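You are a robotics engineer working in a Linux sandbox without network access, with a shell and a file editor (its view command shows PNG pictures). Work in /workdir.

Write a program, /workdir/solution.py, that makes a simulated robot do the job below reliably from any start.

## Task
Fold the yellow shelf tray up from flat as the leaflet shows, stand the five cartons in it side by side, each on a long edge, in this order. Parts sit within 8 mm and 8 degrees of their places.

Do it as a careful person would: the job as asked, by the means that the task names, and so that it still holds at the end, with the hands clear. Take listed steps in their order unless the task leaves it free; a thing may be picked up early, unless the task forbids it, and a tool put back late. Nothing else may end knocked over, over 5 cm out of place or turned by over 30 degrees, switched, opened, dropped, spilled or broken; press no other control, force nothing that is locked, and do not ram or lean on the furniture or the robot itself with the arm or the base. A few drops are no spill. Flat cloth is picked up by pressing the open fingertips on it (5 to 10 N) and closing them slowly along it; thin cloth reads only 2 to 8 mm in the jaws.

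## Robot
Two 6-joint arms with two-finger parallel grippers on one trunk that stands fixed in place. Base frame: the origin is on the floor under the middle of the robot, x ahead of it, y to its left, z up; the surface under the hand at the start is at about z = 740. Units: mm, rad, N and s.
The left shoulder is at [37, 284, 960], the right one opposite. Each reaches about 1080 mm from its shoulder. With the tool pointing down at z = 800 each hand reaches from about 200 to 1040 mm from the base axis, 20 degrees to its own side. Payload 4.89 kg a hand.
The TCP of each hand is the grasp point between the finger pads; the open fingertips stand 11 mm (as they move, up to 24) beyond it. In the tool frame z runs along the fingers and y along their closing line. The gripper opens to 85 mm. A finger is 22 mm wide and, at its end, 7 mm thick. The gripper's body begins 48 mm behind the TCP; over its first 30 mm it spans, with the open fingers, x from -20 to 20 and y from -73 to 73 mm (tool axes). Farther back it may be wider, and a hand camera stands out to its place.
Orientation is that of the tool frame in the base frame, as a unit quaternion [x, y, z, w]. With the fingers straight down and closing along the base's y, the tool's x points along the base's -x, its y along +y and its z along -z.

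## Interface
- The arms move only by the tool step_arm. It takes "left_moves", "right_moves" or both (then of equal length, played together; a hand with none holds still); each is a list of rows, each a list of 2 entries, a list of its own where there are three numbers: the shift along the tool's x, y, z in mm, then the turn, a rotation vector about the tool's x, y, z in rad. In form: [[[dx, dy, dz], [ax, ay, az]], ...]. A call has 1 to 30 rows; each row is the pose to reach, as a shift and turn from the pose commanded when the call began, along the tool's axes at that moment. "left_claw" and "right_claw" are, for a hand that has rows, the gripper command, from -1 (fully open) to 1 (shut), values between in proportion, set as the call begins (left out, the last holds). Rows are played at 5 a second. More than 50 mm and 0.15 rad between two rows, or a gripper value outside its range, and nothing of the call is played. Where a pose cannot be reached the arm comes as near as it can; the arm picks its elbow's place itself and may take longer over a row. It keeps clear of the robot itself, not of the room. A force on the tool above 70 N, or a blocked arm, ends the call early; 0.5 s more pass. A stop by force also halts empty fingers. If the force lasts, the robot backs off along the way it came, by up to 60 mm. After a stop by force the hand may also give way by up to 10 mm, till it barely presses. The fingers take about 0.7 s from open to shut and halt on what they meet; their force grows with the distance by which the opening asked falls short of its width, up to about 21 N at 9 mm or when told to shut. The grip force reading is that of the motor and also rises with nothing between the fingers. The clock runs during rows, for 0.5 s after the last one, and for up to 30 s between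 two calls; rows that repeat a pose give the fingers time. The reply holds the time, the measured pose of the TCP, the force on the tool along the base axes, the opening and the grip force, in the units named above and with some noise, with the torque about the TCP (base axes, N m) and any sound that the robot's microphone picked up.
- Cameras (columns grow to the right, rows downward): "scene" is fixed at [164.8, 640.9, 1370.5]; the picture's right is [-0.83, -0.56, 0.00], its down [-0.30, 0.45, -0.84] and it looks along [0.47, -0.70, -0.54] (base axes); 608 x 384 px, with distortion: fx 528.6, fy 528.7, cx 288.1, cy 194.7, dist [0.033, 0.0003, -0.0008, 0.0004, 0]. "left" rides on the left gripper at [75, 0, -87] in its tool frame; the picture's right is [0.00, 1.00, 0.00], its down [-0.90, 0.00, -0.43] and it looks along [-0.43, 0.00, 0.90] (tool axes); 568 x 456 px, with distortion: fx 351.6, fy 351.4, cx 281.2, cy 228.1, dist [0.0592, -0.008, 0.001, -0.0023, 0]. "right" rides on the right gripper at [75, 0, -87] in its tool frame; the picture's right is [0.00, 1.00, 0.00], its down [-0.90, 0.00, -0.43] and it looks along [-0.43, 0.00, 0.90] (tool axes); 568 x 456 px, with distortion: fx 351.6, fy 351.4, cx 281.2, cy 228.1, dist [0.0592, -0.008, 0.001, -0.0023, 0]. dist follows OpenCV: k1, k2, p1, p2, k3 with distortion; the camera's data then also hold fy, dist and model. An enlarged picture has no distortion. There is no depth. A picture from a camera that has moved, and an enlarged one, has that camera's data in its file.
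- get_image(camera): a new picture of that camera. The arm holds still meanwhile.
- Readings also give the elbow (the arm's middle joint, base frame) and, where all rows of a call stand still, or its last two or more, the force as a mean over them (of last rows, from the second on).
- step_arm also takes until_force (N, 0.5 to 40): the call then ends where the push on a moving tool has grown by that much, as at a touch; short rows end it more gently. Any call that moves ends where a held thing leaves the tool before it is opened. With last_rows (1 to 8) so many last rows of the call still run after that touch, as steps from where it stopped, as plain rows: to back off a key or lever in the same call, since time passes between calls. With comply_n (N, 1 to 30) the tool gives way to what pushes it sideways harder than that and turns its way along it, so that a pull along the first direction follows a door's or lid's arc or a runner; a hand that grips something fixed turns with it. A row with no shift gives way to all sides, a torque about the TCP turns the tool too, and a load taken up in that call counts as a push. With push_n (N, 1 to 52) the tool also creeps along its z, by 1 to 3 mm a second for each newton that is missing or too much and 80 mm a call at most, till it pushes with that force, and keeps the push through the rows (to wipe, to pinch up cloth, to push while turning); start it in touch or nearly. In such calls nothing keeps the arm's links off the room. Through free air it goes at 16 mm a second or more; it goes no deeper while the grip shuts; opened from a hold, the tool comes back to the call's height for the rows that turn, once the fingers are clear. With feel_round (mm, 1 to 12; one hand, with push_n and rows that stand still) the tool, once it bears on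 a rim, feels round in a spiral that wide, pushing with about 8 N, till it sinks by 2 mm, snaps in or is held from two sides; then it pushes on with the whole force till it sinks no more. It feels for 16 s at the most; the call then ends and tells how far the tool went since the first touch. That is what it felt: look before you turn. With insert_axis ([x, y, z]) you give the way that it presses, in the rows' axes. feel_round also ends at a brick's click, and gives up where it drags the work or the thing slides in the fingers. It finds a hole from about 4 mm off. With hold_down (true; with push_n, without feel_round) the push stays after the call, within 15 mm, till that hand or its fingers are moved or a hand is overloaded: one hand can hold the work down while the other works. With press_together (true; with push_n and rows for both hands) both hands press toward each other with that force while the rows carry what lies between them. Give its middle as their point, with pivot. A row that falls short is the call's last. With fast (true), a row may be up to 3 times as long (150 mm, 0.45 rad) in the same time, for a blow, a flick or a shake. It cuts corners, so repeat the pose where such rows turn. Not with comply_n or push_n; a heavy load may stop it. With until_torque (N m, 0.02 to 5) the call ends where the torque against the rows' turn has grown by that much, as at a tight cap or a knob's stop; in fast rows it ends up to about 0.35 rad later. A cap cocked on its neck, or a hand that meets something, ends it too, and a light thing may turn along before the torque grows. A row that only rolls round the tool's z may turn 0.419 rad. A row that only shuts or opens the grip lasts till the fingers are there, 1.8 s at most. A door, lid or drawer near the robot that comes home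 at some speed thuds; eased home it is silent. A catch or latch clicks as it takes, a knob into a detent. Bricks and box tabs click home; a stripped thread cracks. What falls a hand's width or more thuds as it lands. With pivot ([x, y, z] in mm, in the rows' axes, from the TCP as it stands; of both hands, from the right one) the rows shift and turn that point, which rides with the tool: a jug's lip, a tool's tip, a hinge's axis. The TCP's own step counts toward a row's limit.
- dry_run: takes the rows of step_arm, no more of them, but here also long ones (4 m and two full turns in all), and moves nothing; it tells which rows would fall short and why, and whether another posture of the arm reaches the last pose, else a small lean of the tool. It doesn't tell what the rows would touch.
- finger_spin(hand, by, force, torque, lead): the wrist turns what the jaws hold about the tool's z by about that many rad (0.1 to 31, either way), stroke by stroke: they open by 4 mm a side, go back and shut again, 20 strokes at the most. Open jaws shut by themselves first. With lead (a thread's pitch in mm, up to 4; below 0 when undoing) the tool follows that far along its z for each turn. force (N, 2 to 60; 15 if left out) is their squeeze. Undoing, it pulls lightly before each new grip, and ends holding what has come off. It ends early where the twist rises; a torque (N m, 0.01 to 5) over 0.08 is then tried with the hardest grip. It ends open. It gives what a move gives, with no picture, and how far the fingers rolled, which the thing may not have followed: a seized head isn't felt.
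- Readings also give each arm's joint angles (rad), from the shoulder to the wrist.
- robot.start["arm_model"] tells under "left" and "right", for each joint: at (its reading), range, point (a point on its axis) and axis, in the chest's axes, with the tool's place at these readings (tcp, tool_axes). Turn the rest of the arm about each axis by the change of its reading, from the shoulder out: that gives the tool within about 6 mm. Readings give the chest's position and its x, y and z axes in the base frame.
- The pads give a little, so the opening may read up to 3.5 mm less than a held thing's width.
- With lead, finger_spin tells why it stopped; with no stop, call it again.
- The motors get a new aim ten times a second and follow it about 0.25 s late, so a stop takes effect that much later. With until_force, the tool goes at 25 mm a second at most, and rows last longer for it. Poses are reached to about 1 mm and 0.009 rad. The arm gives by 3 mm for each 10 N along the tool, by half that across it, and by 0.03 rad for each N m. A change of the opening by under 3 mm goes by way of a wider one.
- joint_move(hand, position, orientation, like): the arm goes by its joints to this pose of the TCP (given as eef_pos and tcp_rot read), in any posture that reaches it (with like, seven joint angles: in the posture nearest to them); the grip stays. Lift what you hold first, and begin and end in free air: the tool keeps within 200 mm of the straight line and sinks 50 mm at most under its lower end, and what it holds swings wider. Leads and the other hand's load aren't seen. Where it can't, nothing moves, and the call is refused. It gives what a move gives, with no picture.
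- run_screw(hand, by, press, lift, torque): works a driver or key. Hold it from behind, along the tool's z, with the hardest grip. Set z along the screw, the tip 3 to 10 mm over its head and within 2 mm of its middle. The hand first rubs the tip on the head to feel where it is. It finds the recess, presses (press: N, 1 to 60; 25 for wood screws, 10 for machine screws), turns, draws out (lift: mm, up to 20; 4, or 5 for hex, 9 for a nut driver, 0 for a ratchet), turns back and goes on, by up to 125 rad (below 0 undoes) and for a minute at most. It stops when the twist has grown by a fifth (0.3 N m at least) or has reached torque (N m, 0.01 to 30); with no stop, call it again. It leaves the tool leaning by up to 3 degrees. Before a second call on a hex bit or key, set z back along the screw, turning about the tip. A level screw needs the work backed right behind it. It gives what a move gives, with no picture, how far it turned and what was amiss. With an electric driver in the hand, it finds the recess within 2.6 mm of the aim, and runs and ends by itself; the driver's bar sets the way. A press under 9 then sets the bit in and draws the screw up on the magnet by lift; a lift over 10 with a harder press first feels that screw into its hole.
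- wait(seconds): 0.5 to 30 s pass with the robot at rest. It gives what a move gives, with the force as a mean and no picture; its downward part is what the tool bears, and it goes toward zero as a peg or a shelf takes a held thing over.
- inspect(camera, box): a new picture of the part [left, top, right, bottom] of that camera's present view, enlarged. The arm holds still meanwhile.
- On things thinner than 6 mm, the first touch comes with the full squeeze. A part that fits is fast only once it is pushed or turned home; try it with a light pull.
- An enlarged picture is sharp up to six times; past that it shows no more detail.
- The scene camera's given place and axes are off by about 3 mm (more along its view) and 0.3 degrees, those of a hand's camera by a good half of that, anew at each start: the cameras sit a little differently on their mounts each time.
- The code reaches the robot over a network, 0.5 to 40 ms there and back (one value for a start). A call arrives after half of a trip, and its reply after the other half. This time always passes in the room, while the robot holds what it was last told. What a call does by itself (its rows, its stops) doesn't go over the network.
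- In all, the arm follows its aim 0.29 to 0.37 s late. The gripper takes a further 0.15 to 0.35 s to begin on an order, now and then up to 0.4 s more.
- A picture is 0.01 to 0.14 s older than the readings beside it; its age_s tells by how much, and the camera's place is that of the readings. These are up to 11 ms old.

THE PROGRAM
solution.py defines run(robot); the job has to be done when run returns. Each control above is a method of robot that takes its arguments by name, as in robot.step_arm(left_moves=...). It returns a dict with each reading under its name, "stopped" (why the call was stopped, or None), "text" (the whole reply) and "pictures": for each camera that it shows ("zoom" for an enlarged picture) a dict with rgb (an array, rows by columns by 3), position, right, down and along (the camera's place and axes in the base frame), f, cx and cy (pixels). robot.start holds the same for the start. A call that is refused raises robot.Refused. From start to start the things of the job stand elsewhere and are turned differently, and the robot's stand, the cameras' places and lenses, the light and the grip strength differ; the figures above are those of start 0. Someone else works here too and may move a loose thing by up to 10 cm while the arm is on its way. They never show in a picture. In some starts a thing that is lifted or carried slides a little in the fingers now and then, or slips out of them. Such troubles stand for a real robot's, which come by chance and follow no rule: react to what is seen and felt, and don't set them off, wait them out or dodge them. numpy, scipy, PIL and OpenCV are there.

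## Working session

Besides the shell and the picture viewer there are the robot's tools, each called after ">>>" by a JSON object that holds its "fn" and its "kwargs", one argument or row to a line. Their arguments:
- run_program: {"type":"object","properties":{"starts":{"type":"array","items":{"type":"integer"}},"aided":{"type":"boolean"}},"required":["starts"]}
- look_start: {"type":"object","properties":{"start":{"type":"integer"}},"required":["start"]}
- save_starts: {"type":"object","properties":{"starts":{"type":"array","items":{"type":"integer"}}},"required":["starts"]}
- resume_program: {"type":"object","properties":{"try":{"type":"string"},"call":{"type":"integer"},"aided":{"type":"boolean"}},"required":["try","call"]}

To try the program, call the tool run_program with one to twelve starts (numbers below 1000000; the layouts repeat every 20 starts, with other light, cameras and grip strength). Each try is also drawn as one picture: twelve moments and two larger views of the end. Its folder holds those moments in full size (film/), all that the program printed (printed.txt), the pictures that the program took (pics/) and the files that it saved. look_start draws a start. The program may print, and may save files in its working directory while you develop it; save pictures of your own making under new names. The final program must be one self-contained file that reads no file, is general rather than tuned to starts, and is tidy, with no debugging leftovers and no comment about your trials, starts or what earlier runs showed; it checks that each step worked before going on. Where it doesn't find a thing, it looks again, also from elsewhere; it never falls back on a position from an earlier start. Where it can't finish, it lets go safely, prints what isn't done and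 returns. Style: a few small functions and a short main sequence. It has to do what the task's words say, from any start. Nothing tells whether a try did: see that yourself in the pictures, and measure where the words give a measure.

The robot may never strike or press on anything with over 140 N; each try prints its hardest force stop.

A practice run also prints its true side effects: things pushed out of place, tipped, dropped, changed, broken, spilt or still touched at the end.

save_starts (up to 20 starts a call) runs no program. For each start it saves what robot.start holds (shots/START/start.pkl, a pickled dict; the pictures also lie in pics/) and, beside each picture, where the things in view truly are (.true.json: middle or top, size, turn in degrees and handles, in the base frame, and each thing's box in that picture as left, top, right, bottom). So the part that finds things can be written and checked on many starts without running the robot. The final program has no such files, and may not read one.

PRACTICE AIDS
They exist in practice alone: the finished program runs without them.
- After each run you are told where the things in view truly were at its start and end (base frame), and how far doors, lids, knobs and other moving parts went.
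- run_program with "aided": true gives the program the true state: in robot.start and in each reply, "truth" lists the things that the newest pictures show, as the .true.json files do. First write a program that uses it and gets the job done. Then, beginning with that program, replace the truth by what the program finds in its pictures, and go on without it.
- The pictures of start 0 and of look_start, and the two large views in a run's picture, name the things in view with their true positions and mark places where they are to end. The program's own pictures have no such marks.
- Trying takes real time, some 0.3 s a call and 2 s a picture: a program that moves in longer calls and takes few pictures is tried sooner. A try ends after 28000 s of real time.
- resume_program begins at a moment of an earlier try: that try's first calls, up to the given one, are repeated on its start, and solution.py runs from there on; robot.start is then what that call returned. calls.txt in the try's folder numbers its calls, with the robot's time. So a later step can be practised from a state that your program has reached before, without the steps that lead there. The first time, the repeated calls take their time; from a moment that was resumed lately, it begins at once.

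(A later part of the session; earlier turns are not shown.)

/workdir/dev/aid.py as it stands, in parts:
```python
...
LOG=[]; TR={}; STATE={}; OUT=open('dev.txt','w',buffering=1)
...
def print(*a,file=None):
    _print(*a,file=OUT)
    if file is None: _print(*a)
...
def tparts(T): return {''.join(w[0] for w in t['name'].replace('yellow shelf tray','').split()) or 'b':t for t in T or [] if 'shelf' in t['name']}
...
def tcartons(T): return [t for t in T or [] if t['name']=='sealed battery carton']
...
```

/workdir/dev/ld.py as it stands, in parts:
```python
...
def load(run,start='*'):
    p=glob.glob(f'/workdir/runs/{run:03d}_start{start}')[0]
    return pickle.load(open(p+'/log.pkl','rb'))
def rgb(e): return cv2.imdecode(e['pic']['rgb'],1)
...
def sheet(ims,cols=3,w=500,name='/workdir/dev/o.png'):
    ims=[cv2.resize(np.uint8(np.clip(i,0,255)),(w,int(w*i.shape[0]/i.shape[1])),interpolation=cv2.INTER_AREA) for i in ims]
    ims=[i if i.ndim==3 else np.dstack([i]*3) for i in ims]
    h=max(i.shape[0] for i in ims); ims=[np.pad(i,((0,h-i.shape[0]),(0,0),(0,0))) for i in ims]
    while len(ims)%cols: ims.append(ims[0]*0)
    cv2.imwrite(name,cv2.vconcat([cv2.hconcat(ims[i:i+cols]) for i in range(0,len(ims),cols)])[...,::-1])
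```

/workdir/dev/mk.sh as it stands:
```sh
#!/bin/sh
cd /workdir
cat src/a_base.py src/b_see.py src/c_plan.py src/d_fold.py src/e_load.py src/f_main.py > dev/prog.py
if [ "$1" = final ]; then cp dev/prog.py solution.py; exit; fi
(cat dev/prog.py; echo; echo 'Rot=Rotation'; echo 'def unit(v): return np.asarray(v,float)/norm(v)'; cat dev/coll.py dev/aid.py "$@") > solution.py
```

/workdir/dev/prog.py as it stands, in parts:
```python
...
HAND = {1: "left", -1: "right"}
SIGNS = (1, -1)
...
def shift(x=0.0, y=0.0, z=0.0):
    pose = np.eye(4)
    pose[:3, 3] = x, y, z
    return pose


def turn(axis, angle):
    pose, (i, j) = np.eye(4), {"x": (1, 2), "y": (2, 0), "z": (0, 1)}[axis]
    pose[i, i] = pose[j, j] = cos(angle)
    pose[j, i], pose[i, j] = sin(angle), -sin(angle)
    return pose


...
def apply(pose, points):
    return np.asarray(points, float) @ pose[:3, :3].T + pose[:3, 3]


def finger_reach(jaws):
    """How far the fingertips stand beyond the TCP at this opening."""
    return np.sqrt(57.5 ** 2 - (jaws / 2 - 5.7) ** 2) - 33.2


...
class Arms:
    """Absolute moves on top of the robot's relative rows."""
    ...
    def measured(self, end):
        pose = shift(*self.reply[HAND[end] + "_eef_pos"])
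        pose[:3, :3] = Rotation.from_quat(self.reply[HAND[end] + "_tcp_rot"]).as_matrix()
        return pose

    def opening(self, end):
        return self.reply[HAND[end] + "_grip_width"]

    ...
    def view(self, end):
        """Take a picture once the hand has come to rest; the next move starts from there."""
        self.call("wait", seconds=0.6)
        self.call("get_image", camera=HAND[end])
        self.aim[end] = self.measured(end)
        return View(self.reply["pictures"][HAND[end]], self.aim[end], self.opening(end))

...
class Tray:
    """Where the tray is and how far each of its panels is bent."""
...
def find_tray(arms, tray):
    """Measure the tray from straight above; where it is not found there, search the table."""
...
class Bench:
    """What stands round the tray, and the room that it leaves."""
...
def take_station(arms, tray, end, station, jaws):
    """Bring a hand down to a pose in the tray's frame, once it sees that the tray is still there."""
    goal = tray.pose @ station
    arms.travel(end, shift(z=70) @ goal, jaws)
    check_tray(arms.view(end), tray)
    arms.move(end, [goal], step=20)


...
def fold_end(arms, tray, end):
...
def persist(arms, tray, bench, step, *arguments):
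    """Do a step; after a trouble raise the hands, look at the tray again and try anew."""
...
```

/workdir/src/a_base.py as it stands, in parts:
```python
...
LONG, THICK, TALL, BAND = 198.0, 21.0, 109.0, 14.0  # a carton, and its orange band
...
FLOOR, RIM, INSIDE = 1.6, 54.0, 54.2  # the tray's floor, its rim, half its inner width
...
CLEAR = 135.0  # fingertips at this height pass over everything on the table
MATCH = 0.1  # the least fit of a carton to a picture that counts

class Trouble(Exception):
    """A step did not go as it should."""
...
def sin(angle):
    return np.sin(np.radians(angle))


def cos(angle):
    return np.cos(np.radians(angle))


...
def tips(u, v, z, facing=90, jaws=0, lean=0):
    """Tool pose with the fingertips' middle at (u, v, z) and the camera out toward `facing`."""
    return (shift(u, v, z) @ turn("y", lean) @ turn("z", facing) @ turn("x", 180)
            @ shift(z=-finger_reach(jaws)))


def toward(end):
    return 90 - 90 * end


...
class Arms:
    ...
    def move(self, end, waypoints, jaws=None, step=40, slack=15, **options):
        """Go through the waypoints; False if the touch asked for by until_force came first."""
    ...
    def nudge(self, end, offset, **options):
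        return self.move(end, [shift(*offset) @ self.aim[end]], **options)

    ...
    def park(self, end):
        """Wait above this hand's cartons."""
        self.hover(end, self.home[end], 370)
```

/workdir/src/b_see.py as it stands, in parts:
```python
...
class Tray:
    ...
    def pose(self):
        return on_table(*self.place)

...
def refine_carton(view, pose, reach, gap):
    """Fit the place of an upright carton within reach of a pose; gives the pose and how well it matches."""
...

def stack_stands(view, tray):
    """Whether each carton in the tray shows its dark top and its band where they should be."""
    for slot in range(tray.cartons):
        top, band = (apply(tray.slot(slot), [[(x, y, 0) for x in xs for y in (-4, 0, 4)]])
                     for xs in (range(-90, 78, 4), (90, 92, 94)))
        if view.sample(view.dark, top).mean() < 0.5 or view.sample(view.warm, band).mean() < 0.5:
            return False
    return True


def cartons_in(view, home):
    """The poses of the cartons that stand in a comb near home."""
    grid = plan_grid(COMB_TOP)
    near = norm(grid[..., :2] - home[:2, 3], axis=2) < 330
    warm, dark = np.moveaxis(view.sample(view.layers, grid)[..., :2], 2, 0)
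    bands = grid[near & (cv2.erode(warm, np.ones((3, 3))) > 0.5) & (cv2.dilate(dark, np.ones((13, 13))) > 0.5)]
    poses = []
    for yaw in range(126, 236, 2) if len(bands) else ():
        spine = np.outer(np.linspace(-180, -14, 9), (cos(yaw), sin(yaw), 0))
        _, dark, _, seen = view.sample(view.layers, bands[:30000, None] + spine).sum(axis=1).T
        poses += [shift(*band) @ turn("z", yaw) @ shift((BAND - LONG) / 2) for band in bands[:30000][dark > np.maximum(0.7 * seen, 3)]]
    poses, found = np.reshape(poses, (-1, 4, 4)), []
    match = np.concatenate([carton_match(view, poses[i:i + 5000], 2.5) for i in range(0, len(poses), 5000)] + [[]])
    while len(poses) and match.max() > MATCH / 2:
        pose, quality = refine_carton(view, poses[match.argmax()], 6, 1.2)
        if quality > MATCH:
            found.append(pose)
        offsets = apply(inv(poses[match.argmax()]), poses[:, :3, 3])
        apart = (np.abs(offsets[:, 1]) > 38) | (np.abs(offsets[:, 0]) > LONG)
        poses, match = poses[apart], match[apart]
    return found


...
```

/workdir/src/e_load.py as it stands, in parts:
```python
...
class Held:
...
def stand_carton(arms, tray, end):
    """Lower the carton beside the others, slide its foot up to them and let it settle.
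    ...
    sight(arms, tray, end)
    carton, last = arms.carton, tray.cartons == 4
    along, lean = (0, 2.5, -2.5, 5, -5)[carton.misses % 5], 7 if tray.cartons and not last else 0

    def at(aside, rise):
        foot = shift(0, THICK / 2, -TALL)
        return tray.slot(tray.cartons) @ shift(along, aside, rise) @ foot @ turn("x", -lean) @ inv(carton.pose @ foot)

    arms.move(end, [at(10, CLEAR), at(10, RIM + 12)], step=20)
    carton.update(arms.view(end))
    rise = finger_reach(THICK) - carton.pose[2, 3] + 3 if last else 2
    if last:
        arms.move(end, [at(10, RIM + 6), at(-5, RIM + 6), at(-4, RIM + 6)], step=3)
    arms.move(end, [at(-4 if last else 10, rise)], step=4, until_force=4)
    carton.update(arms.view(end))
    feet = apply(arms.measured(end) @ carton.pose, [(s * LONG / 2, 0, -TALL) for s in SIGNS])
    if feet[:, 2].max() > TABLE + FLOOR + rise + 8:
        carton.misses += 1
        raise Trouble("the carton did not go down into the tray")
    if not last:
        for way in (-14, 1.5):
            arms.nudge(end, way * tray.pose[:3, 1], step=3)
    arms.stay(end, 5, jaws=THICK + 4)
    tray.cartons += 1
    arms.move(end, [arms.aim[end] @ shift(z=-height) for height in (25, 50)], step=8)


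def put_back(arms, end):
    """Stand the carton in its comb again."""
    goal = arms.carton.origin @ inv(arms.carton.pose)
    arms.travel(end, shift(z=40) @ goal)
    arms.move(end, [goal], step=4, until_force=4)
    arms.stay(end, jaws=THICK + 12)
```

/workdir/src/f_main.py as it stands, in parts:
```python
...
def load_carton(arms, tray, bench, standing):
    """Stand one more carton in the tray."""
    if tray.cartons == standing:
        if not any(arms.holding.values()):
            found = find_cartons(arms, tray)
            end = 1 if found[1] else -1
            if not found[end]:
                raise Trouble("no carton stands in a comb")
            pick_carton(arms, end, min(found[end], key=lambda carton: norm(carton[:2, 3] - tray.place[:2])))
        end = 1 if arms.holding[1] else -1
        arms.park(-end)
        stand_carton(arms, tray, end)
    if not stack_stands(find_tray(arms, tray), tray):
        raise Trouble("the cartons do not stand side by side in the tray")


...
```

```bash
cd /workdir; python - <<'E'
p='src/b_see.py'; s=open(p).read()
old=s[s.index('def stack_stands'):s.index('def cartons_in')]
new='''def stack_stands(view, tray):
    """Whether the top of each carton in the tray shows where it should."""
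    for slot in map(tray.slot, range(tray.cartons)):
        top, match = refine_carton(view, slot, 9, 1.2)
        if match < MATCH or abs((inv(slot) @ top)[1, 3]) > 7:
            return False
    return True


'''
s=s.replace(old,new); open(p,'w').write(s)
p='src/a_base.py'; s=open(p).read(); s=s.replace("MATCH = 0.1 ","MATCH = 0.06 "); open(p,'w').write(s)
p='src/e_load.py'; s=open(p).read()
s=s.replace('''    arms.move(end, [at(10, CLEAR), at(10, RIM + 12)], step=20)
''','''    arms.move(end, [at(10, CLEAR)], step=20)
    if not arms.move(end, [at(10, RIM + 12)], step=5, until_force=4):
        raise Trouble("the carton met its neighbour")
''').replace("for way in (-14, 1.5):","for way in (-14, 2.5):")
s=s.replace('''def put_back(''','''def straighten(arms, tray):
    """Push the last carton upright, should it lean toward the near wall or rest on it."""
    end, face = 1 if tray.place[1] > 0 else -1, tray.cartons * THICK - INSIDE
    leans = np.linspace(np.degrees(np.arctan2(INSIDE - face, RIM)) + 15, 0, 8)
    arc = [tips(0, face + 14 + TALL * sin(a), max(TALL * cos(a) - 14, RIM + 6), toward(end)) for a in leans]
    arms.park(-end)
    take_station(arms, tray, end, arc[0], jaws=0)
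    arms.move(end, [tray.pose @ pose for pose in arc[1:]], step=4, until_force=6)
    arms.nudge(end, 8 * tray.pose[:3, 1])


def put_back(''')
open(p,'w').write(s)
p='src/f_main.py'; s=open(p).read()
s=s.replace('''        stand_carton(arms, tray, end)
    if not stack''','''        stand_carton(arms, tray, end)
    else:
        straighten(arms, tray)
    if not stack''')
open(p,'w').write(s)
E
dev/mk.sh; cat dev/x4.py | head -30; grep -n "get_image" runs/044_start52/calls.txt | awk '$2>800' | head -8;  grep -n "tray \[" runs/044_start52/dev.txt | tail -12 | cut -c1-100
```

```text
def tt(arms,end,label,tray):
    aim=dict(arms.aim); v=arms.view(end); arms.aim=aim; p=apply(inv(tray.pose),arms.measured(end)[:3,3]); P=tparts(v.truth)
    f=np.array(arms.reply[HAND[end]+'_wrist_force'])@tray.pose[:3,:3]
    print(label,p,f,'w',arms.opening(end),arms.reply[HAND[end]+'_grasp_force'],' '.join(f"{k}={t['now']:.0f}" for k,t in sorted(P.items()) if k in ('fw','bw')), P['b']['centre'] if 'b' in P else '')

def run(robot):
    arms=Arms(robot); tray=Tray(); tray.place=np.array([480.9,-23,89.6]); end=-1; tray.walls={1:90,-1:90}; tray.ears={k:90 for k in tray.ears}
    for jaws,push in ((35,35),(35,35),(35,35),(35,45),(20,45),(12,45),(0,45)):
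        arms.travel(end,tray.pose@tips(-62,0,60,180,jaws),jaws); arms.move(end,[tray.pose@tips(-62,0,8,180,jaws)],step=20)
        touch_down(arms,end); arms.stay(end,5,push_n=push,hold_down=True); print(jaws,push,arms.opening(end))
        for k in range(2):
            arms.nudge(1,(0,0,20*(1-2*k)),step=3); tt(arms,end,k,tray)
        arms.back_off(end)
    pickle.dump(LOG,open('log.pkl','wb'))
407:407 801.8 s get_image
410:410 806.8 s get_image
415:415 813.5 s get_image
420:420 821.7 s get_image
423:423 827.2 s get_image
426:426 832.7 s get_image
432:432 844.0 s get_image
439:439 854.9 s get_image
31:796 tray [703.7 -89.   53.8] err [-0.3  3.   0.1] walls [90 90] ends [ 90 180  90 180] ears [91, 
36:844 tray [703.5 -88.7  53.4] err [-0.5  3.3 -0.3] walls [90 90] ends [ 90 180  90 180] ears [91, 
38:855 tray [704.  -88.7  53.4] err [-0.   3.3 -0.3] walls [90 90] ends [ 90 180  90 180] ears [91, 
39:856 tray [704.  -88.7  53.4] err [-0.   3.3 -0.3] walls [90 90] ends [ 90 180  90 180] ears [91, 
41:868 tray [705.  -88.7  53.4] err [ 1.   3.3 -0.3] walls [90 90] ends [ 90 180  90 180] ears [91, 
42:869 tray [704.  -88.7  53.4] err [-0.   3.3 -0.3] walls [90 90] ends [ 90 180  90 180] ears [91, 
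44:880 tray [704.  -88.7  53.8] err [-0.   3.3  0.1] walls [90 90] ends [ 90 180  90 180] ears [91, 
45:882 tray [704.2 -88.7  53.4] err [ 0.2  3.3 -0.3] walls [90 90] ends [ 90 180  90 180] ears [91, 
47:893 tray [704.  -88.7  53. ] err [-0.   3.3 -0.7] walls [90 90] ends [ 90 180  90 180] ears [91, 
48:894 tray [704.  -89.2  53.4] err [-0.   2.8 -0.3] walls [90 90] ends [ 90 180  90 180] ears [91, 
50:906 tray [704.  -89.2  52.6] err [-0.   2.8 -1.1] walls [90 90] ends [ 90 180  90 180] ears [91, 
51:907 tray [704.  -89.2  52.6] err [-0.   2.8 -1.1] walls [90 90] ends [ 90 180  90 180] ears [91, 
```

```bash
cd /workdir; cat > dev/x5.py <<'E'

def folded(place,n):
    tray=Tray(); tray.place=np.array(place); tray.walls={1:90,-1:90}; tray.ears={k:90 for k in tray.ears}; tray.ends={e:[90,180] for e in SIGNS}; tray.tabs={1:2,-1:2}; tray.cartons=n; tray.walls_to_do=[]
    return tray
def tilts(arms): print([(t['centre'],t['tilt']) for t in tcartons(arms.reply.get('truth'))])
def run(robot):
    arms=Arms(robot); tray=folded([703.5,-88.7,53.4],4); bench=Bench()
    try:
        print(stack_stands(find_tray(arms,tray),tray)); tilts(arms)
        print(persist(arms,tray,bench,load_carton,3)); tilts(arms)
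        print(persist(arms,tray,bench,load_carton,4)); tilts(arms)
    finally: pickle.dump(LOG,open('log.pkl','wb'))
E
dev/mk.sh dev/x5.py
```

```text
(no output)
```

>>> {"fn": "resume_program", "kwargs": {
  "try": "044_start52",
  "call": 432,
  "aided": true
}}

```text
start 52: the program ran to its end; ended at 1168 s after 176 calls; force stops 0; side effects: st carton1 is still touched; picture: runs/047_start52/film.png
truly, at the start (base frame, mm): yellow shelf tray middle [765.0, -43.0, 741.0], turned 39.0 degrees; sealed battery carton middle [718.0, 302.0, 800.0], turned 9.0 degrees; sealed battery carton middle [727.0, 247.0, 800.0], turned 9.0 degrees; sealed battery carton middle [736.0, 192.0, 800.0], turned 9.0 degrees; sealed battery carton middle [742.0, -390.0, 800.0], turned -27.0 degrees; sealed battery carton middle [716.0, -440.0, 800.0], turned -27.0 degrees; carton comb middle [729.0, -415.0, 755.0], turned -117.0 degrees; carton comb middle [727.0, 247.0, 755.0], turned -81.0 degrees; yellow shelf tray back wall middle [714.0, 20.0, 741.0], turned to -0.0 degrees (shut 90.0, open 0.0); yellow shelf tray left back ear middle [615.0, -64.0, 741.0], turned to -0.0 degrees (shut 90.0, open 0.0); yellow shelf tray left front ear middle [716.0, -186.0, 741.0], turned to -0.0 degrees (shut 90.0, open 0.0); yellow shelf tray left inner wall middle [619.0, -164.0, 741.0], turned to 0.0 degrees (shut 90.0, open 0.0); yellow shelf tray left wall top middle [640.0, -146.0, 741.0], turned to 0.0 degrees (shut 90.0, open 0.0); yellow shelf tray right back ear middle [815.0, 101.0, 741.0], turned to 0.0 degrees (shut 90.0, open 0.0); yellow plug middle [676.0, -702.0, 746.0], turned 179.0 degrees; yellow shelf tray left outer wall middle [662.0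, -128.0, 741.0], turned to 0.0 degrees (shut 90.0, open 0.0)
truly, at the end (base frame, mm): yellow shelf tray middle [694.0, -86.0, 741.0], turned 55.0 degrees; sealed battery carton middle [718.0, 302.0, 800.0], turned 9.0 degrees; sealed battery carton middle [601.0, 0.0, 929.0], turned -125.0 degrees; sealed battery carton middle [795.0, -161.0, 750.0], turned -125.0 degrees; sealed battery carton middle [696.0, -78.0, 822.0], turned -126.0 degrees; sealed battery carton middle [716.0, -440.0, 800.0], turned -27.0 degrees; yellow shelf tray back wall middle [649.0, -54.0, 767.0], turned to 90.2 degrees (shut 90.0, open 0.0); yellow shelf tray right wall top middle [755.0, 0.0, 793.0], turned to 88.8 degrees (shut 90.0, open 0.0); yellow shelf tray right inner wall middle [754.0, -2.0, 768.0], turned to 91.3 degrees (shut 90.0, open 0.0); yellow shelf tray right outer wall middle [757.0, 2.0, 767.0], turned to 89.5 degrees (shut 90.0, open 0.0); yellow shelf tray left back ear middle [608.0, -154.0, 765.0], turned to 89.1 degrees (shut 90.0, open 0.0); yellow shelf tray left inner wall middle [624.0, -185.0, 788.0], turned to 90.3 degrees (shut 90.0, open 0.0); yellow shelf tray front wall middle [738.0, -118.0, 767.0], turned to 91.2 degrees (shut 90.0, open 0.0); yellow shelf tray left wall top middle [610.0, -205.0, 780.0], turned to 31.1 degrees (shut 90.0, open 0.0); yellow shelf tray left outer wall middle [621.0, -189.0, 759.0], turned to 44.3 degrees (shut 90.0, open 0.0); yellow shelf tray left front ear middle [658.0, -190.0, 765.0], turned to 89.1 degrees (shut 90.0, open 0.0)
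truly, parts that move: yellow shelf tray back wall turns from 90 (shut) to 0 (open) degrees: -0 at the start, -0 to 151.1 on the way, 90.2 at the end; yellow shelf tray left back ear turns from 90 (shut) to 0 (open) degrees: -0 at the start, -33.4 to 153.9 on the way, 89.1 at the end; yellow shelf tray left front ear turns from 90 (shut) to 0 (open) degrees: -0 at the start, -58.9 to 152.9 on the way, 89.1 at the end; yellow shelf tray left inner wall turns from 90 (shut) to 0 (open) degrees: 0 at the start, 0 to 139.5 on the way, 90.3 at the end; yellow shelf tray left wall top turns from 90 (shut) to 0 (open) degrees: 0 at the start, -1.1 to 55 on the way, 31.1 at the end; yellow shelf tray right back ear turns from 90 (shut) to 0 (open) degrees: 0 at the start, -33.4 to 155.2 on the way, 89.5 at the end; yellow shelf tray left outer wall turns from 90 (shut) to 0 (open) degrees: 0 at the start, 0 to 90.7 on the way, 44.3 at the end; yellow shelf tray front wall turns from 90 (shut) to 0 (open) degrees: -0 at the start, -0 to 157.2 on the way, 91.2 at the end
False
[([718.0, 302.0, 800.0], 0), ([727.0, 247.0, 800.0], 0), ([795.0, -161.0, 750.0], 90), ([696.0, -78.0, 822.0], 16), ([716.0, -440.0, 800.0], 0)]
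Trouble: the cartons do not stand side by side in the tray.
Trouble: the cartons do not stand side by side in the tray.
Trouble: the cartons do not stand side by side in the tray.
Trouble: the cartons do not stand side by side in the tray.
Trouble: the cartons do not stand side by side in the tray.
Trouble: the cartons do not stand side by side in the tray.
False
[([718.0, 302.0, 800.0], 0), ([727.0, 247.0, 800.0], 0), ([795.0, -161.0, 750.0], 90), ([696.0, -78.0, 822.0], 16), ([716.0, -440.0, 800.0], 0)]
Trouble: the tray is not where it was.
Trouble: the tray is not where it was.
Trouble: the tray is not where it was.
Trouble: the tray is not where it was.
Trouble: the tray is not where it was.
Trouble: the tray is not where it was.
False
[([718.0, 302.0, 800.0], 0), ([601.0, 0.0, 929.0], 0), ([795.0, -161.0, 750.0], 90), ([696.0, -78.0, 822.0], 16), ([716.0, -440.0, 800.0], 0)]
```

```bash
cd /workdir; cat > dev/x6.py <<'E'

_stay=Arms.stay
def _s(self,end,rows=4,**o):
    if o.get('jaws')==THICK+4 and 1<=STATE['n']<=3:
        foot=self.carton.pose@shift(0,THICK/2,-TALL)
        self.move(end,[self.aim[end]@foot@turn('x',-a)@inv(foot) for a in (2,4,6.5)],step=3)
    return _stay(self,end,rows,**o)
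Arms.stay=_s
_ss=stack_stands
def stack_stands(view,tray):
    r=_ss(view,tray); print('stack',tray.cartons,r,[(apply(inv(tray.pose),t['centre']).round(),t['tilt']) for t in tcartons(view.truth) if norm(np.subtract(t['centre'][:2],tray.place[:2]))<120],file=OUT); return r
E
dev/mk.sh dev/x6.py
```

```text
(no output)
```

>>> {"fn": "run_program", "kwargs": {
  "starts": [59],
  "aided": true
}}

```text
start 59: the program ran to its end; ended at 1031 s after 524 calls; force stops 0; side effects: none; picture: runs/048_start59/film.png
truly, at the start (base frame, mm): yellow shelf tray middle [615.0, -15.0, 741.0], turned 114.0 degrees; sealed battery carton middle [634.0, 376.0, 800.0], turned 35.0 degrees; sealed battery carton middle [666.0, 330.0, 800.0], turned 35.0 degrees; sealed battery carton middle [698.0, 285.0, 800.0], turned 35.0 degrees; sealed battery carton middle [519.0, -304.0, 800.0], turned 13.0 degrees; sealed battery carton middle [531.0, -358.0, 800.0], turned 13.0 degrees; yellow shelf tray left inner wall middle [693.0, -189.0, 741.0], turned to -0.0 degrees (shut 90.0, open 0.0); yellow shelf tray left wall top middle [682.0, -163.0, 741.0], turned to -0.0 degrees (shut 90.0, open 0.0); yellow shelf tray left back ear middle [596.0, -166.0, 741.0], turned to 0.0 degrees (shut 90.0, open 0.0); yellow shelf tray left outer wall middle [670.0, -137.0, 741.0], turned to 0.0 degrees (shut 90.0, open 0.0); yellow shelf tray left front ear middle [740.0, -101.0, 741.0], turned to -0.0 degrees (shut 90.0, open 0.0); carton comb middle [525.0, -331.0, 755.0], turned -77.0 degrees; carton comb middle [666.0, 330.0, 755.0], turned -55.0 degrees; yellow shelf tray right inner wall middle [536.0, 158.0, 741.0], turned to -0.0 degrees (shut 90.0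, open 0.0); yellow shelf tray back wall middle [541.0, -49.0, 741.0], turned to -0.0 degrees (shut 90.0, open 0.0); yellow shelf tray right wall top middle [548.0, 132.0, 741.0], turned to -0.0 degrees (shut 90.0, open 0.0)
truly, at the end (base frame, mm): yellow shelf tray middle [738.0, -32.0, 741.0], turned 88.0 degrees; sealed battery carton middle [634.0, 376.0, 800.0], turned 35.0 degrees; sealed battery carton middle [666.0, 330.0, 800.0], turned 35.0 degrees; sealed battery carton middle [698.0, 285.0, 800.0], turned 35.0 degrees; sealed battery carton middle [519.0, -304.0, 800.0], turned 13.0 degrees; sealed battery carton middle [531.0, -358.0, 800.0], turned 13.0 degrees; carton comb middle [666.0, 330.0, 755.0], turned -55.0 degrees; carton comb middle [525.0, -331.0, 755.0], turned -77.0 degrees; yellow shelf tray right inner wall middle [745.0, 158.0, 741.0], turned to -0.0 degrees (shut 90.0, open 0.0); yellow shelf tray left wall top middle [733.0, -172.0, 784.0], turned to 30.9 degrees (shut 90.0, open 0.0); yellow shelf tray left inner wall middle [733.0, -148.0, 796.0], turned to 76.7 degrees (shut 90.0, open 0.0); yellow shelf tray right wall top middle [744.0, 131.0, 741.0], turned to -0.0 degrees (shut 90.0, open 0.0); yellow shelf tray right back ear middle [711.0, 73.0, 765.0], turned to 94.4 degrees (shut 90.0, open 0.0)
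truly, parts that move: yellow shelf tray left inner wall turns from 90 (shut) to 0 (open) degrees: -0 at the start, -0 to 140.2 on the way, 76.7 at the end; yellow shelf tray left wall top turns from 90 (shut) to 0 (open) degrees: -0 at the start, -0 to 55.1 on the way, 30.9 at the end; yellow shelf tray left back ear turns from 90 (shut) to 0 (open) degrees: 0 at the start, -32.9 to 155.2 on the way, 89.4 at the end; yellow shelf tray left outer wall turns from 90 (shut) to 0 (open) degrees: 0 at the start, -0.1 to 90.6 on the way, 52 at the end; yellow shelf tray left front ear turns from 90 (shut) to 0 (open) degrees: -0 at the start, -52.1 to 149.7 on the way, 89.2 at the end; yellow shelf tray right inner wall turns from 90 (shut) to 0 (open) degrees: -0 at the start, -0 to -0 on the way, -0 at the end; yellow shelf tray back wall turns from 90 (shut) to 0 (open) degrees: -0 at the start, -0 to 151.1 on the way, 90.2 at the end; yellow shelf tray right wall top turns from 90 (shut) to 0 (open) degrees: -0 at the start, -0 to 0.1 on the way, -0 at the end
Trouble: the end wall has not locked.
Trouble: the end wall has not locked.
Trouble: the end wall has not locked.
Trouble: the end wall has not locked.
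Trouble: the end wall has not locked.
Trouble: the end wall has not locked.
Not done: the first end wall, the second end wall, carton 1, carton 2, carton 3, carton 4, carton 5.
```

```bash
cd /workdir; grep -v "held\|square_walls" runs/048_start59/dev.txt | cut -c1-250 | tail -32; grep straighten runs/048_start59/trace.txt | cut -c1-130
```

```text
13 tray [613.1 -17.  114.2] err [-1.9 -2.  -0.2] walls [0. 0.] ends [0. 0. 0. 0.] ears [0, 0, 0, 0] clicks 0 | 
CLOSE hand/arm 9 47 ['fold_wall', 'raise_wall', 'persist', 'run']
98 tray [615.6 -16.5 114.6] err [-1.4 -1.5 -0.1] walls [89.  0.] ends [0. 0. 0. 0.] ears [-15, 0, -15, 0] clicks 0 | bw=90 lbe=-16 rbe=-16
171 tray [615.6 -16.2 114.8] err [-1.4 -1.2  0.1] walls [89.5 91.5] ends [0. 0. 0. 0.] ears [-15, -27, -15, -27] clicks 0 | bw=90 fw=92 lbe=-16 lfe=-27 rbe=-16 rfe=-27
STOP stopped in row 12 (right hand): the force on the tool changed by as much as was asked; the ['carry_tray', 'make_room']
202 tray [682.6 -36.2  90.1] err [-2.4 -1.2 -0.1] walls [91.5 90.8] ends [0. 0. 0. 0.] ears [-15, -27, -15, -27] clicks 0 | bw=90 fw=92 lbe=-16 lfe=-27 rbe=-16 rfe=-26
294 tray [685.3 -35.7  90.6] err [-1.7 -0.7 -0.3] walls [91.5 90.8] ends [0. 0. 0. 0.] ears [94, 90, -15, -27] clicks 0 | bw=90 fw=92 lbe=-16 lfe=-27 rbe=95 rfe=91
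391 tray [686.3 -36.5  90.3] err [-1.7 -0.5 -0.1] walls [91.  90.8] ends [0. 0. 0. 0.] ears [94, 89, 89, 87] clicks 0 | bw=89 fw=92 lbe=92 lfe=89 rbe=95 rfe=91
422 tray [724.3 -27.5  89.8] err [-1.7 -0.5 -0.2] walls [91.5 90.8] ends [0. 0. 0. 0.] ears [95, 90, 88, 86] clicks 0 | bw=90 fw=92 lbe=92 lfe=89 rbe=95 rfe=91
524 tray [727.8 -27.   89.8] err [-0.2  1.   0.2] walls [90.5 91.5] ends [  0.   0.  42. 110.] ears [97, 94, 88, 86] clicks 0 | bw=90 fw=92 lbe=89 lfe=89 liw=77 low=52 lwt=30 rbe=95 rfe=91
Trouble: the end wall has not locked.
539 tray [726.6 -27.2  89.5] err [-1.4  0.8 -0.1] walls [91.5 90.8] ends [  0.   0.  43. 108.] ears [96, 92, 88, 86] clicks 0 | bw=90 fw=92 lbe=89 lfe=89 liw=77 low=52 lwt=30 rbe=95 rfe=91
624 tray [728.6 -27.7  89.3] err [-1.4  0.3  0.2] walls [91.  90.8] ends [  0.   0.  44. 108.] ears [97, 93, 88, 86] clicks 0 | bw=90 fw=92 lbe=90 lfe=89 liw=77 low=52 lwt=31 rbe=95 rfe=91
Trouble: the end wall has not locked.
639 tray [728.3 -28.2  89.1] err [-1.7 -0.2  0.1] walls [91.5 90.8] ends [  0.   0.  44. 107.] ears [96, 93, 88, 86] clicks 0 | bw=90 fw=92 lbe=90 lfe=89 liw=77 low=52 lwt=31 rbe=95 rfe=91
723 tray [732.6 -27.5  89.4] err [0.6 1.5 0.4] walls [89. 93.] ends [  0.   0.  39. 116.] ears [98, 95, 88, 86] clicks 0 | bw=90 fw=92 lbe=89 lfe=89 liw=77 low=52 lwt=31 rbe=95 rfe=91
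Trouble: the end wall has not locked.
737 tray [730.6 -28.2  88.8] err [-1.4  0.8 -0.2] walls [91.5 90.8] ends [  0.   0.  42. 110.] ears [97, 93, 88, 86] clicks 0 | bw=90 fw=92 lbe=89 lfe=89 liw=77 low=52 lwt=31 rbe=95 rfe=91
822 tray [732.1 -29.7  88.5] err [-1.9  0.3  0.5] walls [91.5 90.8] ends [  0.   0.  45. 106.] ears [96, 92, 88, 86] clicks 0 | bw=90 fw=92 lbe=89 lfe=89 liw=77 low=52 lwt=31 rbe=94 rfe=91
Trouble: the end wall has not locked.
836 tray [732.3 -29.7  88.5] err [-1.7  0.3  0.5] walls [91.5 90.8] ends [  0.   0.  45. 106.] ears [95, 92, 88, 86] clicks 0 | bw=90 fw=92 lbe=89 lfe=89 liw=77 low=52 lwt=31 rbe=94 rfe=91
923 tray [736.3 -29.5  88.5] err [0.3 1.5 0.5] walls [89.5 93. ] ends [  0.   0.  40. 116.] ears [98, 94, 88, 86] clicks 0 | bw=90 fw=92 lbe=90 lfe=89 liw=77 low=52 lwt=31 rbe=94 rfe=90
Trouble: the end wall has not locked.
936 tray [735.3 -29.2  88.3] err [-0.7  1.8  0.3] walls [90.5 91.5] ends [  0.   0.  40. 113.] ears [98, 95, 88, 86] clicks 0 | bw=90 fw=92 lbe=90 lfe=89 liw=77 low=52 lwt=31 rbe=94 rfe=90
1022 tray [736.8 -30.7  87.9] err [-1.2  1.3 -0.1] walls [91.  90.8] ends [  0.   0.  42. 110.] ears [97, 92, 88, 86] clicks 0 | bw=90 fw=92 lbe=89 lfe=89 liw=77 low=52 lwt=31 rbe=94 rfe=90
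Trouble: the end wall has not locked.
Not done: the first end wall, the second end wall, carton 1, carton 2, carton 3, carton 4, carton 5.
```

```bash
cd /workdir; awk '$1>422 && $1<625' runs/048_start59/trace.txt | grep -v "hover\|travel" | sed 's#/close_end##; s#/persist##; s#/run##; s#/fold_end##' | cut -c1-120; echo; grep "raise_end\|roll_inner\|lock_end" runs/046_start56/trace.txt | grep -v travel | head -24 | sed 's#/close_end##; s#/persist##; s#/run##; s#/fold_end##' | cut -c1-120; cd dev; cat > q.py <<'E'
from ld import *
L=load(48,59)
sheet([rgb(e) for e in L if 440<e['clock']<630 and e['label']!='find_cartons'][:6],3,430)
E
python q.py
```

```text
433 left take_station/hold_floor p=[725.6  34.8  31.9] f=[0.0, -0.7, -0.3] w=0.4 c=0 g=18.2 ow=85.0
435 left touch_down/hold_floor p=[725.9  34.6  25.8] f=[-0.2, -0.1, 1.1] w=0.4 c=0 g=13.0 ow=85.0
436 left _s/hold_floor p=[725.7  34.7  25.2] f=[-10.2, 5.0, 34.1] w=0.4 c=0 g=13.0 ow=85.0
444 right take_station/peel/raise_end p=[ 722.7 -261.5   32.5] f=[-1.0, 0.1, 0.1] w=0.2 c=0 g=17.0 ow=0.4
446 right touch_down/peel/raise_end p=[ 723.2 -261.4   24. ] f=[0.2, 0.3, 0.7] w=0.2 c=0 g=17.4 ow=0.4
447 right peel/raise_end p=[ 723.  -253.8   23.8] f=[-0.3, -2.3, 3.0] w=0.2 c=0 g=16.7 ow=0.4
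449 right _s/lift_edge/peel p=[ 722.9 -253.    23.7] f=[-2.3, -8.0, 4.2] w=0.2 c=0 g=12.9 ow=0.4
453 right lift_edge/peel/raise_end p=[ 722.9 -235.5   63.4] f=[-0.5, -1.4, 0.7] w=0.2 c=0 g=13.4 ow=0.4
457 right back_off/peel/raise_end p=[ 722.5 -265.5   55.5] f=[-0.1, 0.7, -0.2] w=0.2 c=0 g=16.8 ow=0.4
459 right peel/raise_end p=[ 723.2 -253.7   26.1] f=[0.1, 0.0, 0.6] w=0.2 c=0 g=16.5 ow=0.4
461 right _s/lift_edge/peel p=[ 723.  -250.5   27. ] f=[-0.4, -5.5, 1.3] w=0.2 c=0 g=12.9 ow=0.4
465 right lift_edge/peel/raise_end p=[ 723.5 -240.6   44.5] f=[0.9, -2.5, 0.6] w=0.2 c=0 g=13.2 ow=0.4
476 right raise_end p=[ 723.9 -147.5   85.7] f=[-0.8, -1.4, 1.0] w=0.2 c=0 g=16.7 ow=0.4
477 right roll_inner_wall p=[ 723.7 -167.2   84.9] f=[-0.5, -0.5, 1.1] w=40.3 c=0 g=0.1 ow=0.4
481 right roll_inner_wall p=[ 724.3 -117.7   46. ] f=[-1.9, 0.6, 1.9] w=40.3 c=0 g=0.7 ow=0.4
484 right lock_end p=[ 724.1 -121.7   46. ] f=[0.0, 0.5, -0.8] w=30.8 c=0 g=0.5 ow=0.4
485 right lock_end p=[ 724.2 -125.8   38.8] f=[0.2, 0.0, 1.2] w=21.2 c=0 g=1.0 ow=0.4
486 right lock_end p=[ 723.9 -129.4   37.6] f=[0.1, 0.7, 2.6] w=13.9 c=0 g=1.9 ow=0.4
488 right lock_end p=[ 723.1 -132.9   35.4] f=[-1.1, -3.3, -1.1] w=6.6 c=0 g=23.0 ow=0.4
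490 right _s/lock_end p=[ 723.9 -132.    37.1] f=[0.0, 1.7, -0.6] w=14.2 c=0 g=0.7 ow=0.4
491 right lock_end p=[ 723.9 -132.    52.7] f=[0.0, 0.9, -0.8] w=14.2 c=0 g=0.3 ow=0.4
493 right _s/lock_end p=[ 724.  -133.    52.1] f=[0.1, -2.3, -0.6] w=6.4 c=0 g=8.7 ow=0.4
495 right lock_end p=[ 725.5 -133.3   43.3] f=[-1.1, -3.2, 11.3] w=6.4 c=0 g=8.5 ow=0.4
497 right _s/lock_end p=[ 725.3 -133.    42.4] f=[0.5, 0.2, -0.3] w=14.1 c=0 g=0.0 ow=0.4
498 right lock_end p=[ 723.7 -132.    53.1] f=[0.3, 0.8, -0.6] w=14.1 c=0 g=0.8 ow=0.4
500 right _s/lock_end p=[ 723.7 -132.8   53.1] f=[0.2, -3.0, 1.2] w=7.0 c=0 g=8.7 ow=0.4
502 right lock_end p=[ 725.3 -133.2   42.7] f=[1.0, -3.0, 10.4] w=6.2 c=0 g=9.2 ow=0.4
504 right _s/lock_end p=[ 725.7 -133.9   42.3] f=[-0.1, 0.3, -0.6] w=14.1 c=0 g=0.7 ow=0.4
506 right lock_end p=[ 724.6 -132.6   53.4] f=[-0.1, 1.2, -0.3] w=14.1 c=0 g=1.1 ow=0.4
507 right _s/lock_end p=[ 724.1 -133.    52.8] f=[-0.7, -1.7, 0.3] w=6.2 c=0 g=8.7 ow=0.4
509 right lock_end p=[ 725.5 -133.    43. ] f=[-0.3, -6.7, 10.2] w=6.2 c=0 g=8.8 ow=0.4
512 right _s/lock_end p=[ 725.9 -133.8   42.3] f=[0.7, 0.8, 0.8] w=22.2 c=0 g=0.2 ow=0.4
513 right back_off/lock_end p=[ 723.9 -132.4   97.2] f=[0.4, 0.0, 0.5] w=21.6 c=0 g=0.1 ow=0.4
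514 left back_off p=[726.1  35.3  58. ] f=[1.0, -0.4, 0.7] w=0.4 c=0 g=18.2 ow=21.6
530 left back_off/withdraw p=[646.4 330.1 430.8] f=[0.0, 0.2, -0.8] w=85.3 c=0 g=0.1 ow=85.0
533 right back_off/withdraw p=[701.9 -27.2 320.9] f=[0.5, 0.3, 0.3] w=85.0 c=0 g=0.0 ow=85.3
554 left take_station/hold_floor p=[727.8  35.5  31.7] f=[0.7, 0.3, 0.6] w=0.1 c=0 g=12.9 ow=85.0
556 left touch_down/hold_floor p=[727.6  35.   25.9] f=[-0.4, 0.4, 1.0] w=0.1 c=0 g=13.0 ow=85.0
558 left _s/hold_floor p=[727.9  34.9  25.3] f=[-10.0, 5.1, 33.7] w=0.1 c=0 g=13.6 ow=85.0
566 right take_station/raise_end p=[ 724.6 -259.4   28. ] f=[0.6, 0.3, 0.2] w=0.0 c=0 g=12.7 ow=0.1
577 right raise_end p=[ 725.3 -148.5   84.7] f=[-0.2, -1.3, 0.2] w=0.0 c=0 g=12.6 ow=0.1
578 right roll_inner_wall p=[ 725.8 -166.6   85.7] f=[-0.6, 0.0, -0.3] w=40.0 c=0 g=0.1 ow=0.1
583 right roll_inner_wall p=[ 726.  -116.7   47.3] f=[0.6, -0.7, 0.1] w=40.6 c=0 g=0.6 ow=0.1
584 right lock_end p=[ 725.6 -121.1   47.3] f=[-0.9, -1.7, 1.3] w=30.6 c=0 g=1.4 ow=0.1
586 right lock_end p=[ 726.3 -126.    39.4] f=[1.5, -2.0, 0.7] w=21.2 c=0 g=0.9 ow=0.1
588 right lock_end p=[ 725.9 -130.2   37. ] f=[0.4, -3.8, 3.5] w=13.0 c=0 g=2.7 ow=0.1
588 right lock_end p=[ 725.9 -133.7   36.7] f=[1.0, -1.9, 1.6] w=6.6 c=0 g=14.0 ow=0.1
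590 right _s/lock_end p=[ 725.8 -132.7   36.2] f=[0.2, 0.8, -0.3] w=14.4 c=0 g=0.6 ow=0.1
591 right lock_end p=[ 725.8 -132.3   51.9] f=[-0.6, 1.0, -0.1] w=14.5 c=0 g=0.4 ow=0.1
593 right _s/lock_end p=[ 725.  -133.6   52.3] f=[-0.5, -2.3, 0.9] w=6.2 c=0 g=8.4 ow=0.1
595 right lock_end p=[ 726.3 -133.7   42.2] f=[-0.5, -2.2, 11.7] w=6.2 c=0 g=10.2 ow=0.1
597 right _s/lock_end p=[ 726.4 -133.5   41.9] f=[0.8, 1.1, -0.2] w=13.5 c=0 g=0.2 ow=0.1
599 right lock_end p=[ 725.5 -133.    52.3] f=[-1.1, 2.3, 0.1] w=14.0 c=0 g=0.7 ow=0.1
601 right _s/lock_end p=[ 726.1 -133.6   52.7] f=[2.5, -0.5, -1.0] w=6.3 c=0 g=8.5 ow=0.1
603 right lock_end p=[ 725.7 -133.6   41.5] f=[0.9, -2.7, 12.2] w=6.3 c=0 g=9.3 ow=0.1
605 right _s/lock_end p=[ 725.7 -133.6   41.5] f=[-0.3, 0.4, 0.1] w=13.2 c=0 g=0.4 ow=0.1
606 right lock_end p=[ 725.5 -133.1   52.3] f=[0.4, 2.1, -0.3] w=13.8 c=0 g=0.3 ow=0.1
608 right _s/lock_end p=[ 725.8 -133.8   51.8] f=[-0.1, -2.7, -0.8] w=6.2 c=0 g=7.8 ow=0.1
611 right lock_end p=[ 726.9 -133.8   41.7] f=[0.0, -3.6, 9.5] w=6.2 c=0 g=8.0 ow=0.1
613 right _s/lock_end p=[ 726.7 -133.6   41.2] f=[0.4, 0.2, 0.1] w=22.2 c=0 g=0.7 ow=0.1
614 right back_off/lock_end p=[ 725.9 -132.8   97.1] f=[0.3, -0.4, 0.9] w=21.4 c=0 g=0.1 ow=0.1
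615 left back_off p=[727.7  36.   57.7] f=[-0.8, 0.1, 0.0] w=0.1 c=0 g=12.5 ow=21.4

433 right take_station/peel/raise_end p=[ 686.  -169.6   30. ] f=[-0.9, 0.7, -0.4] w=0.0 c=0 g=18.7 ow=0.0
435 right touch_down/peel/raise_end p=[ 685.2 -169.5   23.9] f=[0.9, 0.4, 1.2] w=0.0 c=0 g=18.7 ow=0.0
436 right peel/raise_end p=[ 684.8 -163.    23.9] f=[-0.7, -3.7, 3.0] w=0.0 c=0 g=19.1 ow=0.0
438 right lift_edge/peel/raise_end p=[ 685.  -162.4   23.8] f=[-0.2, -9.5, 4.1] w=0.0 c=0 g=13.2 ow=0.0
442 right lift_edge/peel/raise_end p=[ 684.9 -147.2   64.1] f=[-0.1, -2.1, 1.0] w=0.0 c=0 g=12.6 ow=0.0
447 right back_off/peel/raise_end p=[ 685.7 -176.2   54.8] f=[-0.2, -0.2, -1.2] w=0.0 c=0 g=18.5 ow=0.0
448 right peel/raise_end p=[ 684.8 -161.3   25.7] f=[0.5, -1.5, -0.4] w=0.0 c=0 g=13.5 ow=0.0
450 right lift_edge/peel/raise_end p=[ 684.7 -160.8   26.2] f=[-1.4, -5.8, 1.4] w=0.0 c=0 g=13.3 ow=0.0
454 right lift_edge/peel/raise_end p=[ 684.4 -152.8   44.5] f=[0.7, -2.6, 0.4] w=0.0 c=0 g=13.1 ow=0.0
466 right raise_end p=[686.8 -57.3  86.1] f=[-0.5, -0.4, 0.8] w=0.0 c=0 g=19.1 ow=0.0
467 right roll_inner_wall p=[684.5 -76.3  84.7] f=[-0.2, -0.9, 0.4] w=40.0 c=0 g=0.1 ow=0.0
472 right roll_inner_wall p=[685.8 -26.9  46.8] f=[-1.5, 0.2, 1.7] w=40.0 c=0 g=0.3 ow=0.0
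473 right lock_end p=[686.  -30.9  45.1] f=[0.6, 0.6, -0.3] w=30.5 c=0 g=0.6 ow=0.0
475 right lock_end p=[685.8 -35.7  38.1] f=[0.4, 0.7, -0.8] w=21.0 c=0 g=0.7 ow=0.0
476 right lock_end p=[685.6 -37.7  38.5] f=[0.3, 4.9, 3.7] w=17.0 c=0 g=9.3 ow=0.0
478 right lock_end p=[685.8 -42.4  39.1] f=[0.4, 0.3, 6.8] w=6.5 c=0 g=22.6 ow=0.0
480 right lock_end p=[686.2 -42.5  39.2] f=[0.4, -0.2, -0.2] w=14.4 c=0 g=0.0 ow=0.0
481 right lock_end p=[685.  -43.8  51.8] f=[-1.0, -1.4, 0.2] w=14.4 c=0 g=0.0 ow=0.0
483 right lock_end p=[685.  -42.5  52.5] f=[0.3, 1.9, 0.3] w=6.1 c=0 g=7.4 ow=0.0
485 right lock_end p=[686.8 -42.5  42.2] f=[-0.4, 1.1, 12.7] w=6.1 c=2 g=7.8 ow=0.0
488 right lock_end p=[687.1 -42.8  42.4] f=[-0.4, 0.8, 0.3] w=21.8 c=2 g=0.0 ow=0.0
490 right back_off/lock_end p=[683.6 -42.8  95.3] f=[-0.3, 0.4, 0.1] w=21.8 c=2 g=0.0 ow=0.0
556 left take_station/peel/raise_end p=[676.8 217.9  32.8] f=[0.1, -0.8, 0.6] w=0.0 c=2 g=18.0 ow=0.1
558 left touch_down/peel/raise_end p=[675.8 217.4  23.8] f=[0.5, -0.3, 1.2] w=0.0 c=2 g=18.6 ow=0.1
```

View /workdir/dev/o.png

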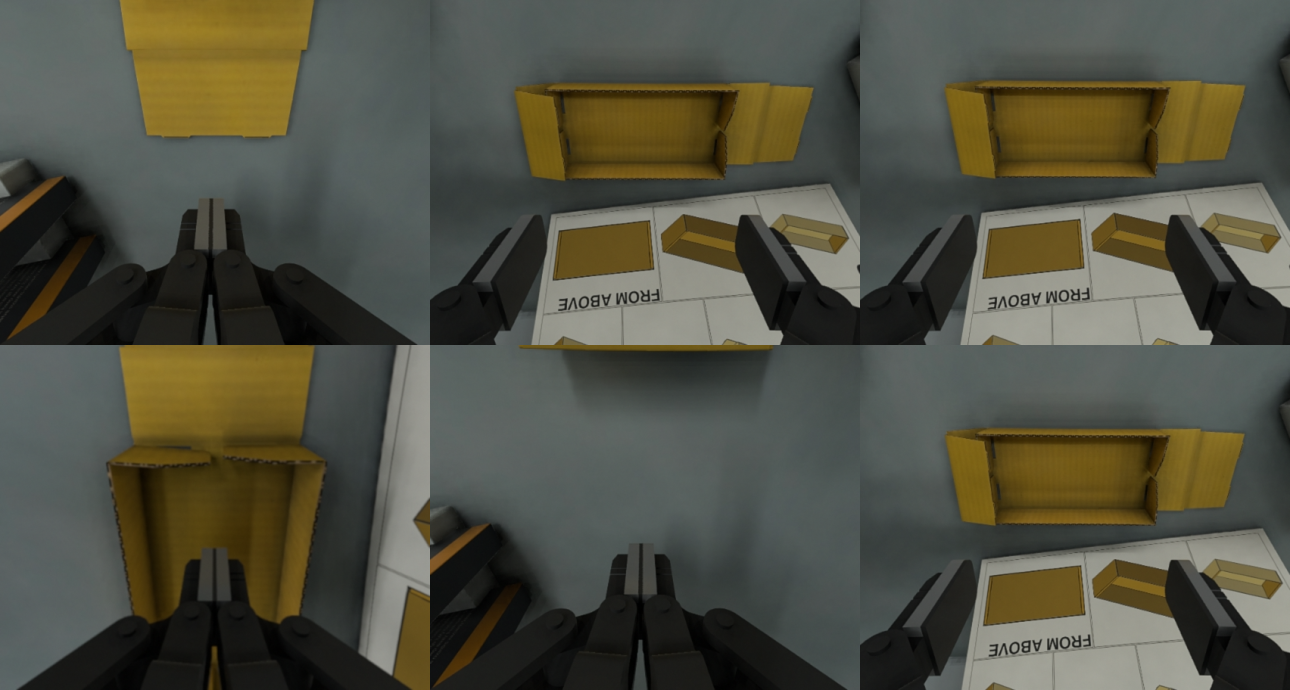

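```bash
cd /workdir; awk '$2>418 && $2<432' runs/048_start59/calls.txt; cat > dev/x7.py <<'E'

def angles(arms,label,tray,end):
    r=arms.robot.get_image(camera=HAND[-end]); P=tparts(r['truth'])
    if not any(k.endswith('wt') and np.sign(t['centre'][1]-tray.place[1])==end for k,t in P.items()): P={**tparts(arms.robot.get_image(camera='scene')['truth']),**P}
    T=inv(tray.pose)@arms.measured(end); p=apply(T,(0,0,finger_reach(arms.opening(end))))
    print(label,'tip',p[[0,2]]*(end,1),'f',(np.array(arms.reply[HAND[end]+'_wrist_force'])@tray.pose[:3,:3])[[0,2]]*(end,1),'w',arms.opening(end),'c',arms.clicks,' '.join(f"{k[1:]}={t['now']:.0f}" for k,t in sorted(P.items()) if len(k)==3 and np.sign(t['centre'][1]-tray.place[1])==end))
def watch(tray,end,split=('raise_end','roll_inner_wall')):
    inner=Arms.move
    def m(self,e,waypoints,jaws=None,step=40,slack=15,**o):
        f=sys._getframe(1)
        while f.f_code.co_name in ('stay','nudge','back_off'): f=f.f_back
        name=f.f_code.co_name
        if e!=end or name in ('travel','take_station','touch_down'): return inner(self,e,waypoints,jaws,step,slack,**o)
        for part in ([[w] for w in waypoints] if name in split else [waypoints]):
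            r=inner(self,e,part,jaws,step,slack,**o); angles(self,name,tray,e)
        return r
    Arms.move=m
def eared(place):
    tray=Tray(); tray.place=np.array(place); tray.walls={1:90,-1:90}; tray.ears={k:90 for k in tray.ears}; tray.loose_walls={1,-1}; tray.walls_to_do=[]
    return tray
def run(robot):
    arms=Arms(robot); tray=eared([724.3,-27.5,89.8])
    try:
        find_tray(arms,tray); watch(tray,-1); fold_end(arms,tray,-1); find_tray(arms,tray)
    finally: pickle.dump(LOG,open('log.pkl','wb'))
E
dev/mk.sh dev/x7.py
```

```text
207 421.4 s step_arm
208 422.5 s wait
209 422.5 s get_image
210 426.8 s step_arm
211 430.4 s step_arm
212 431.5 s wait
213 431.5 s get_image
```

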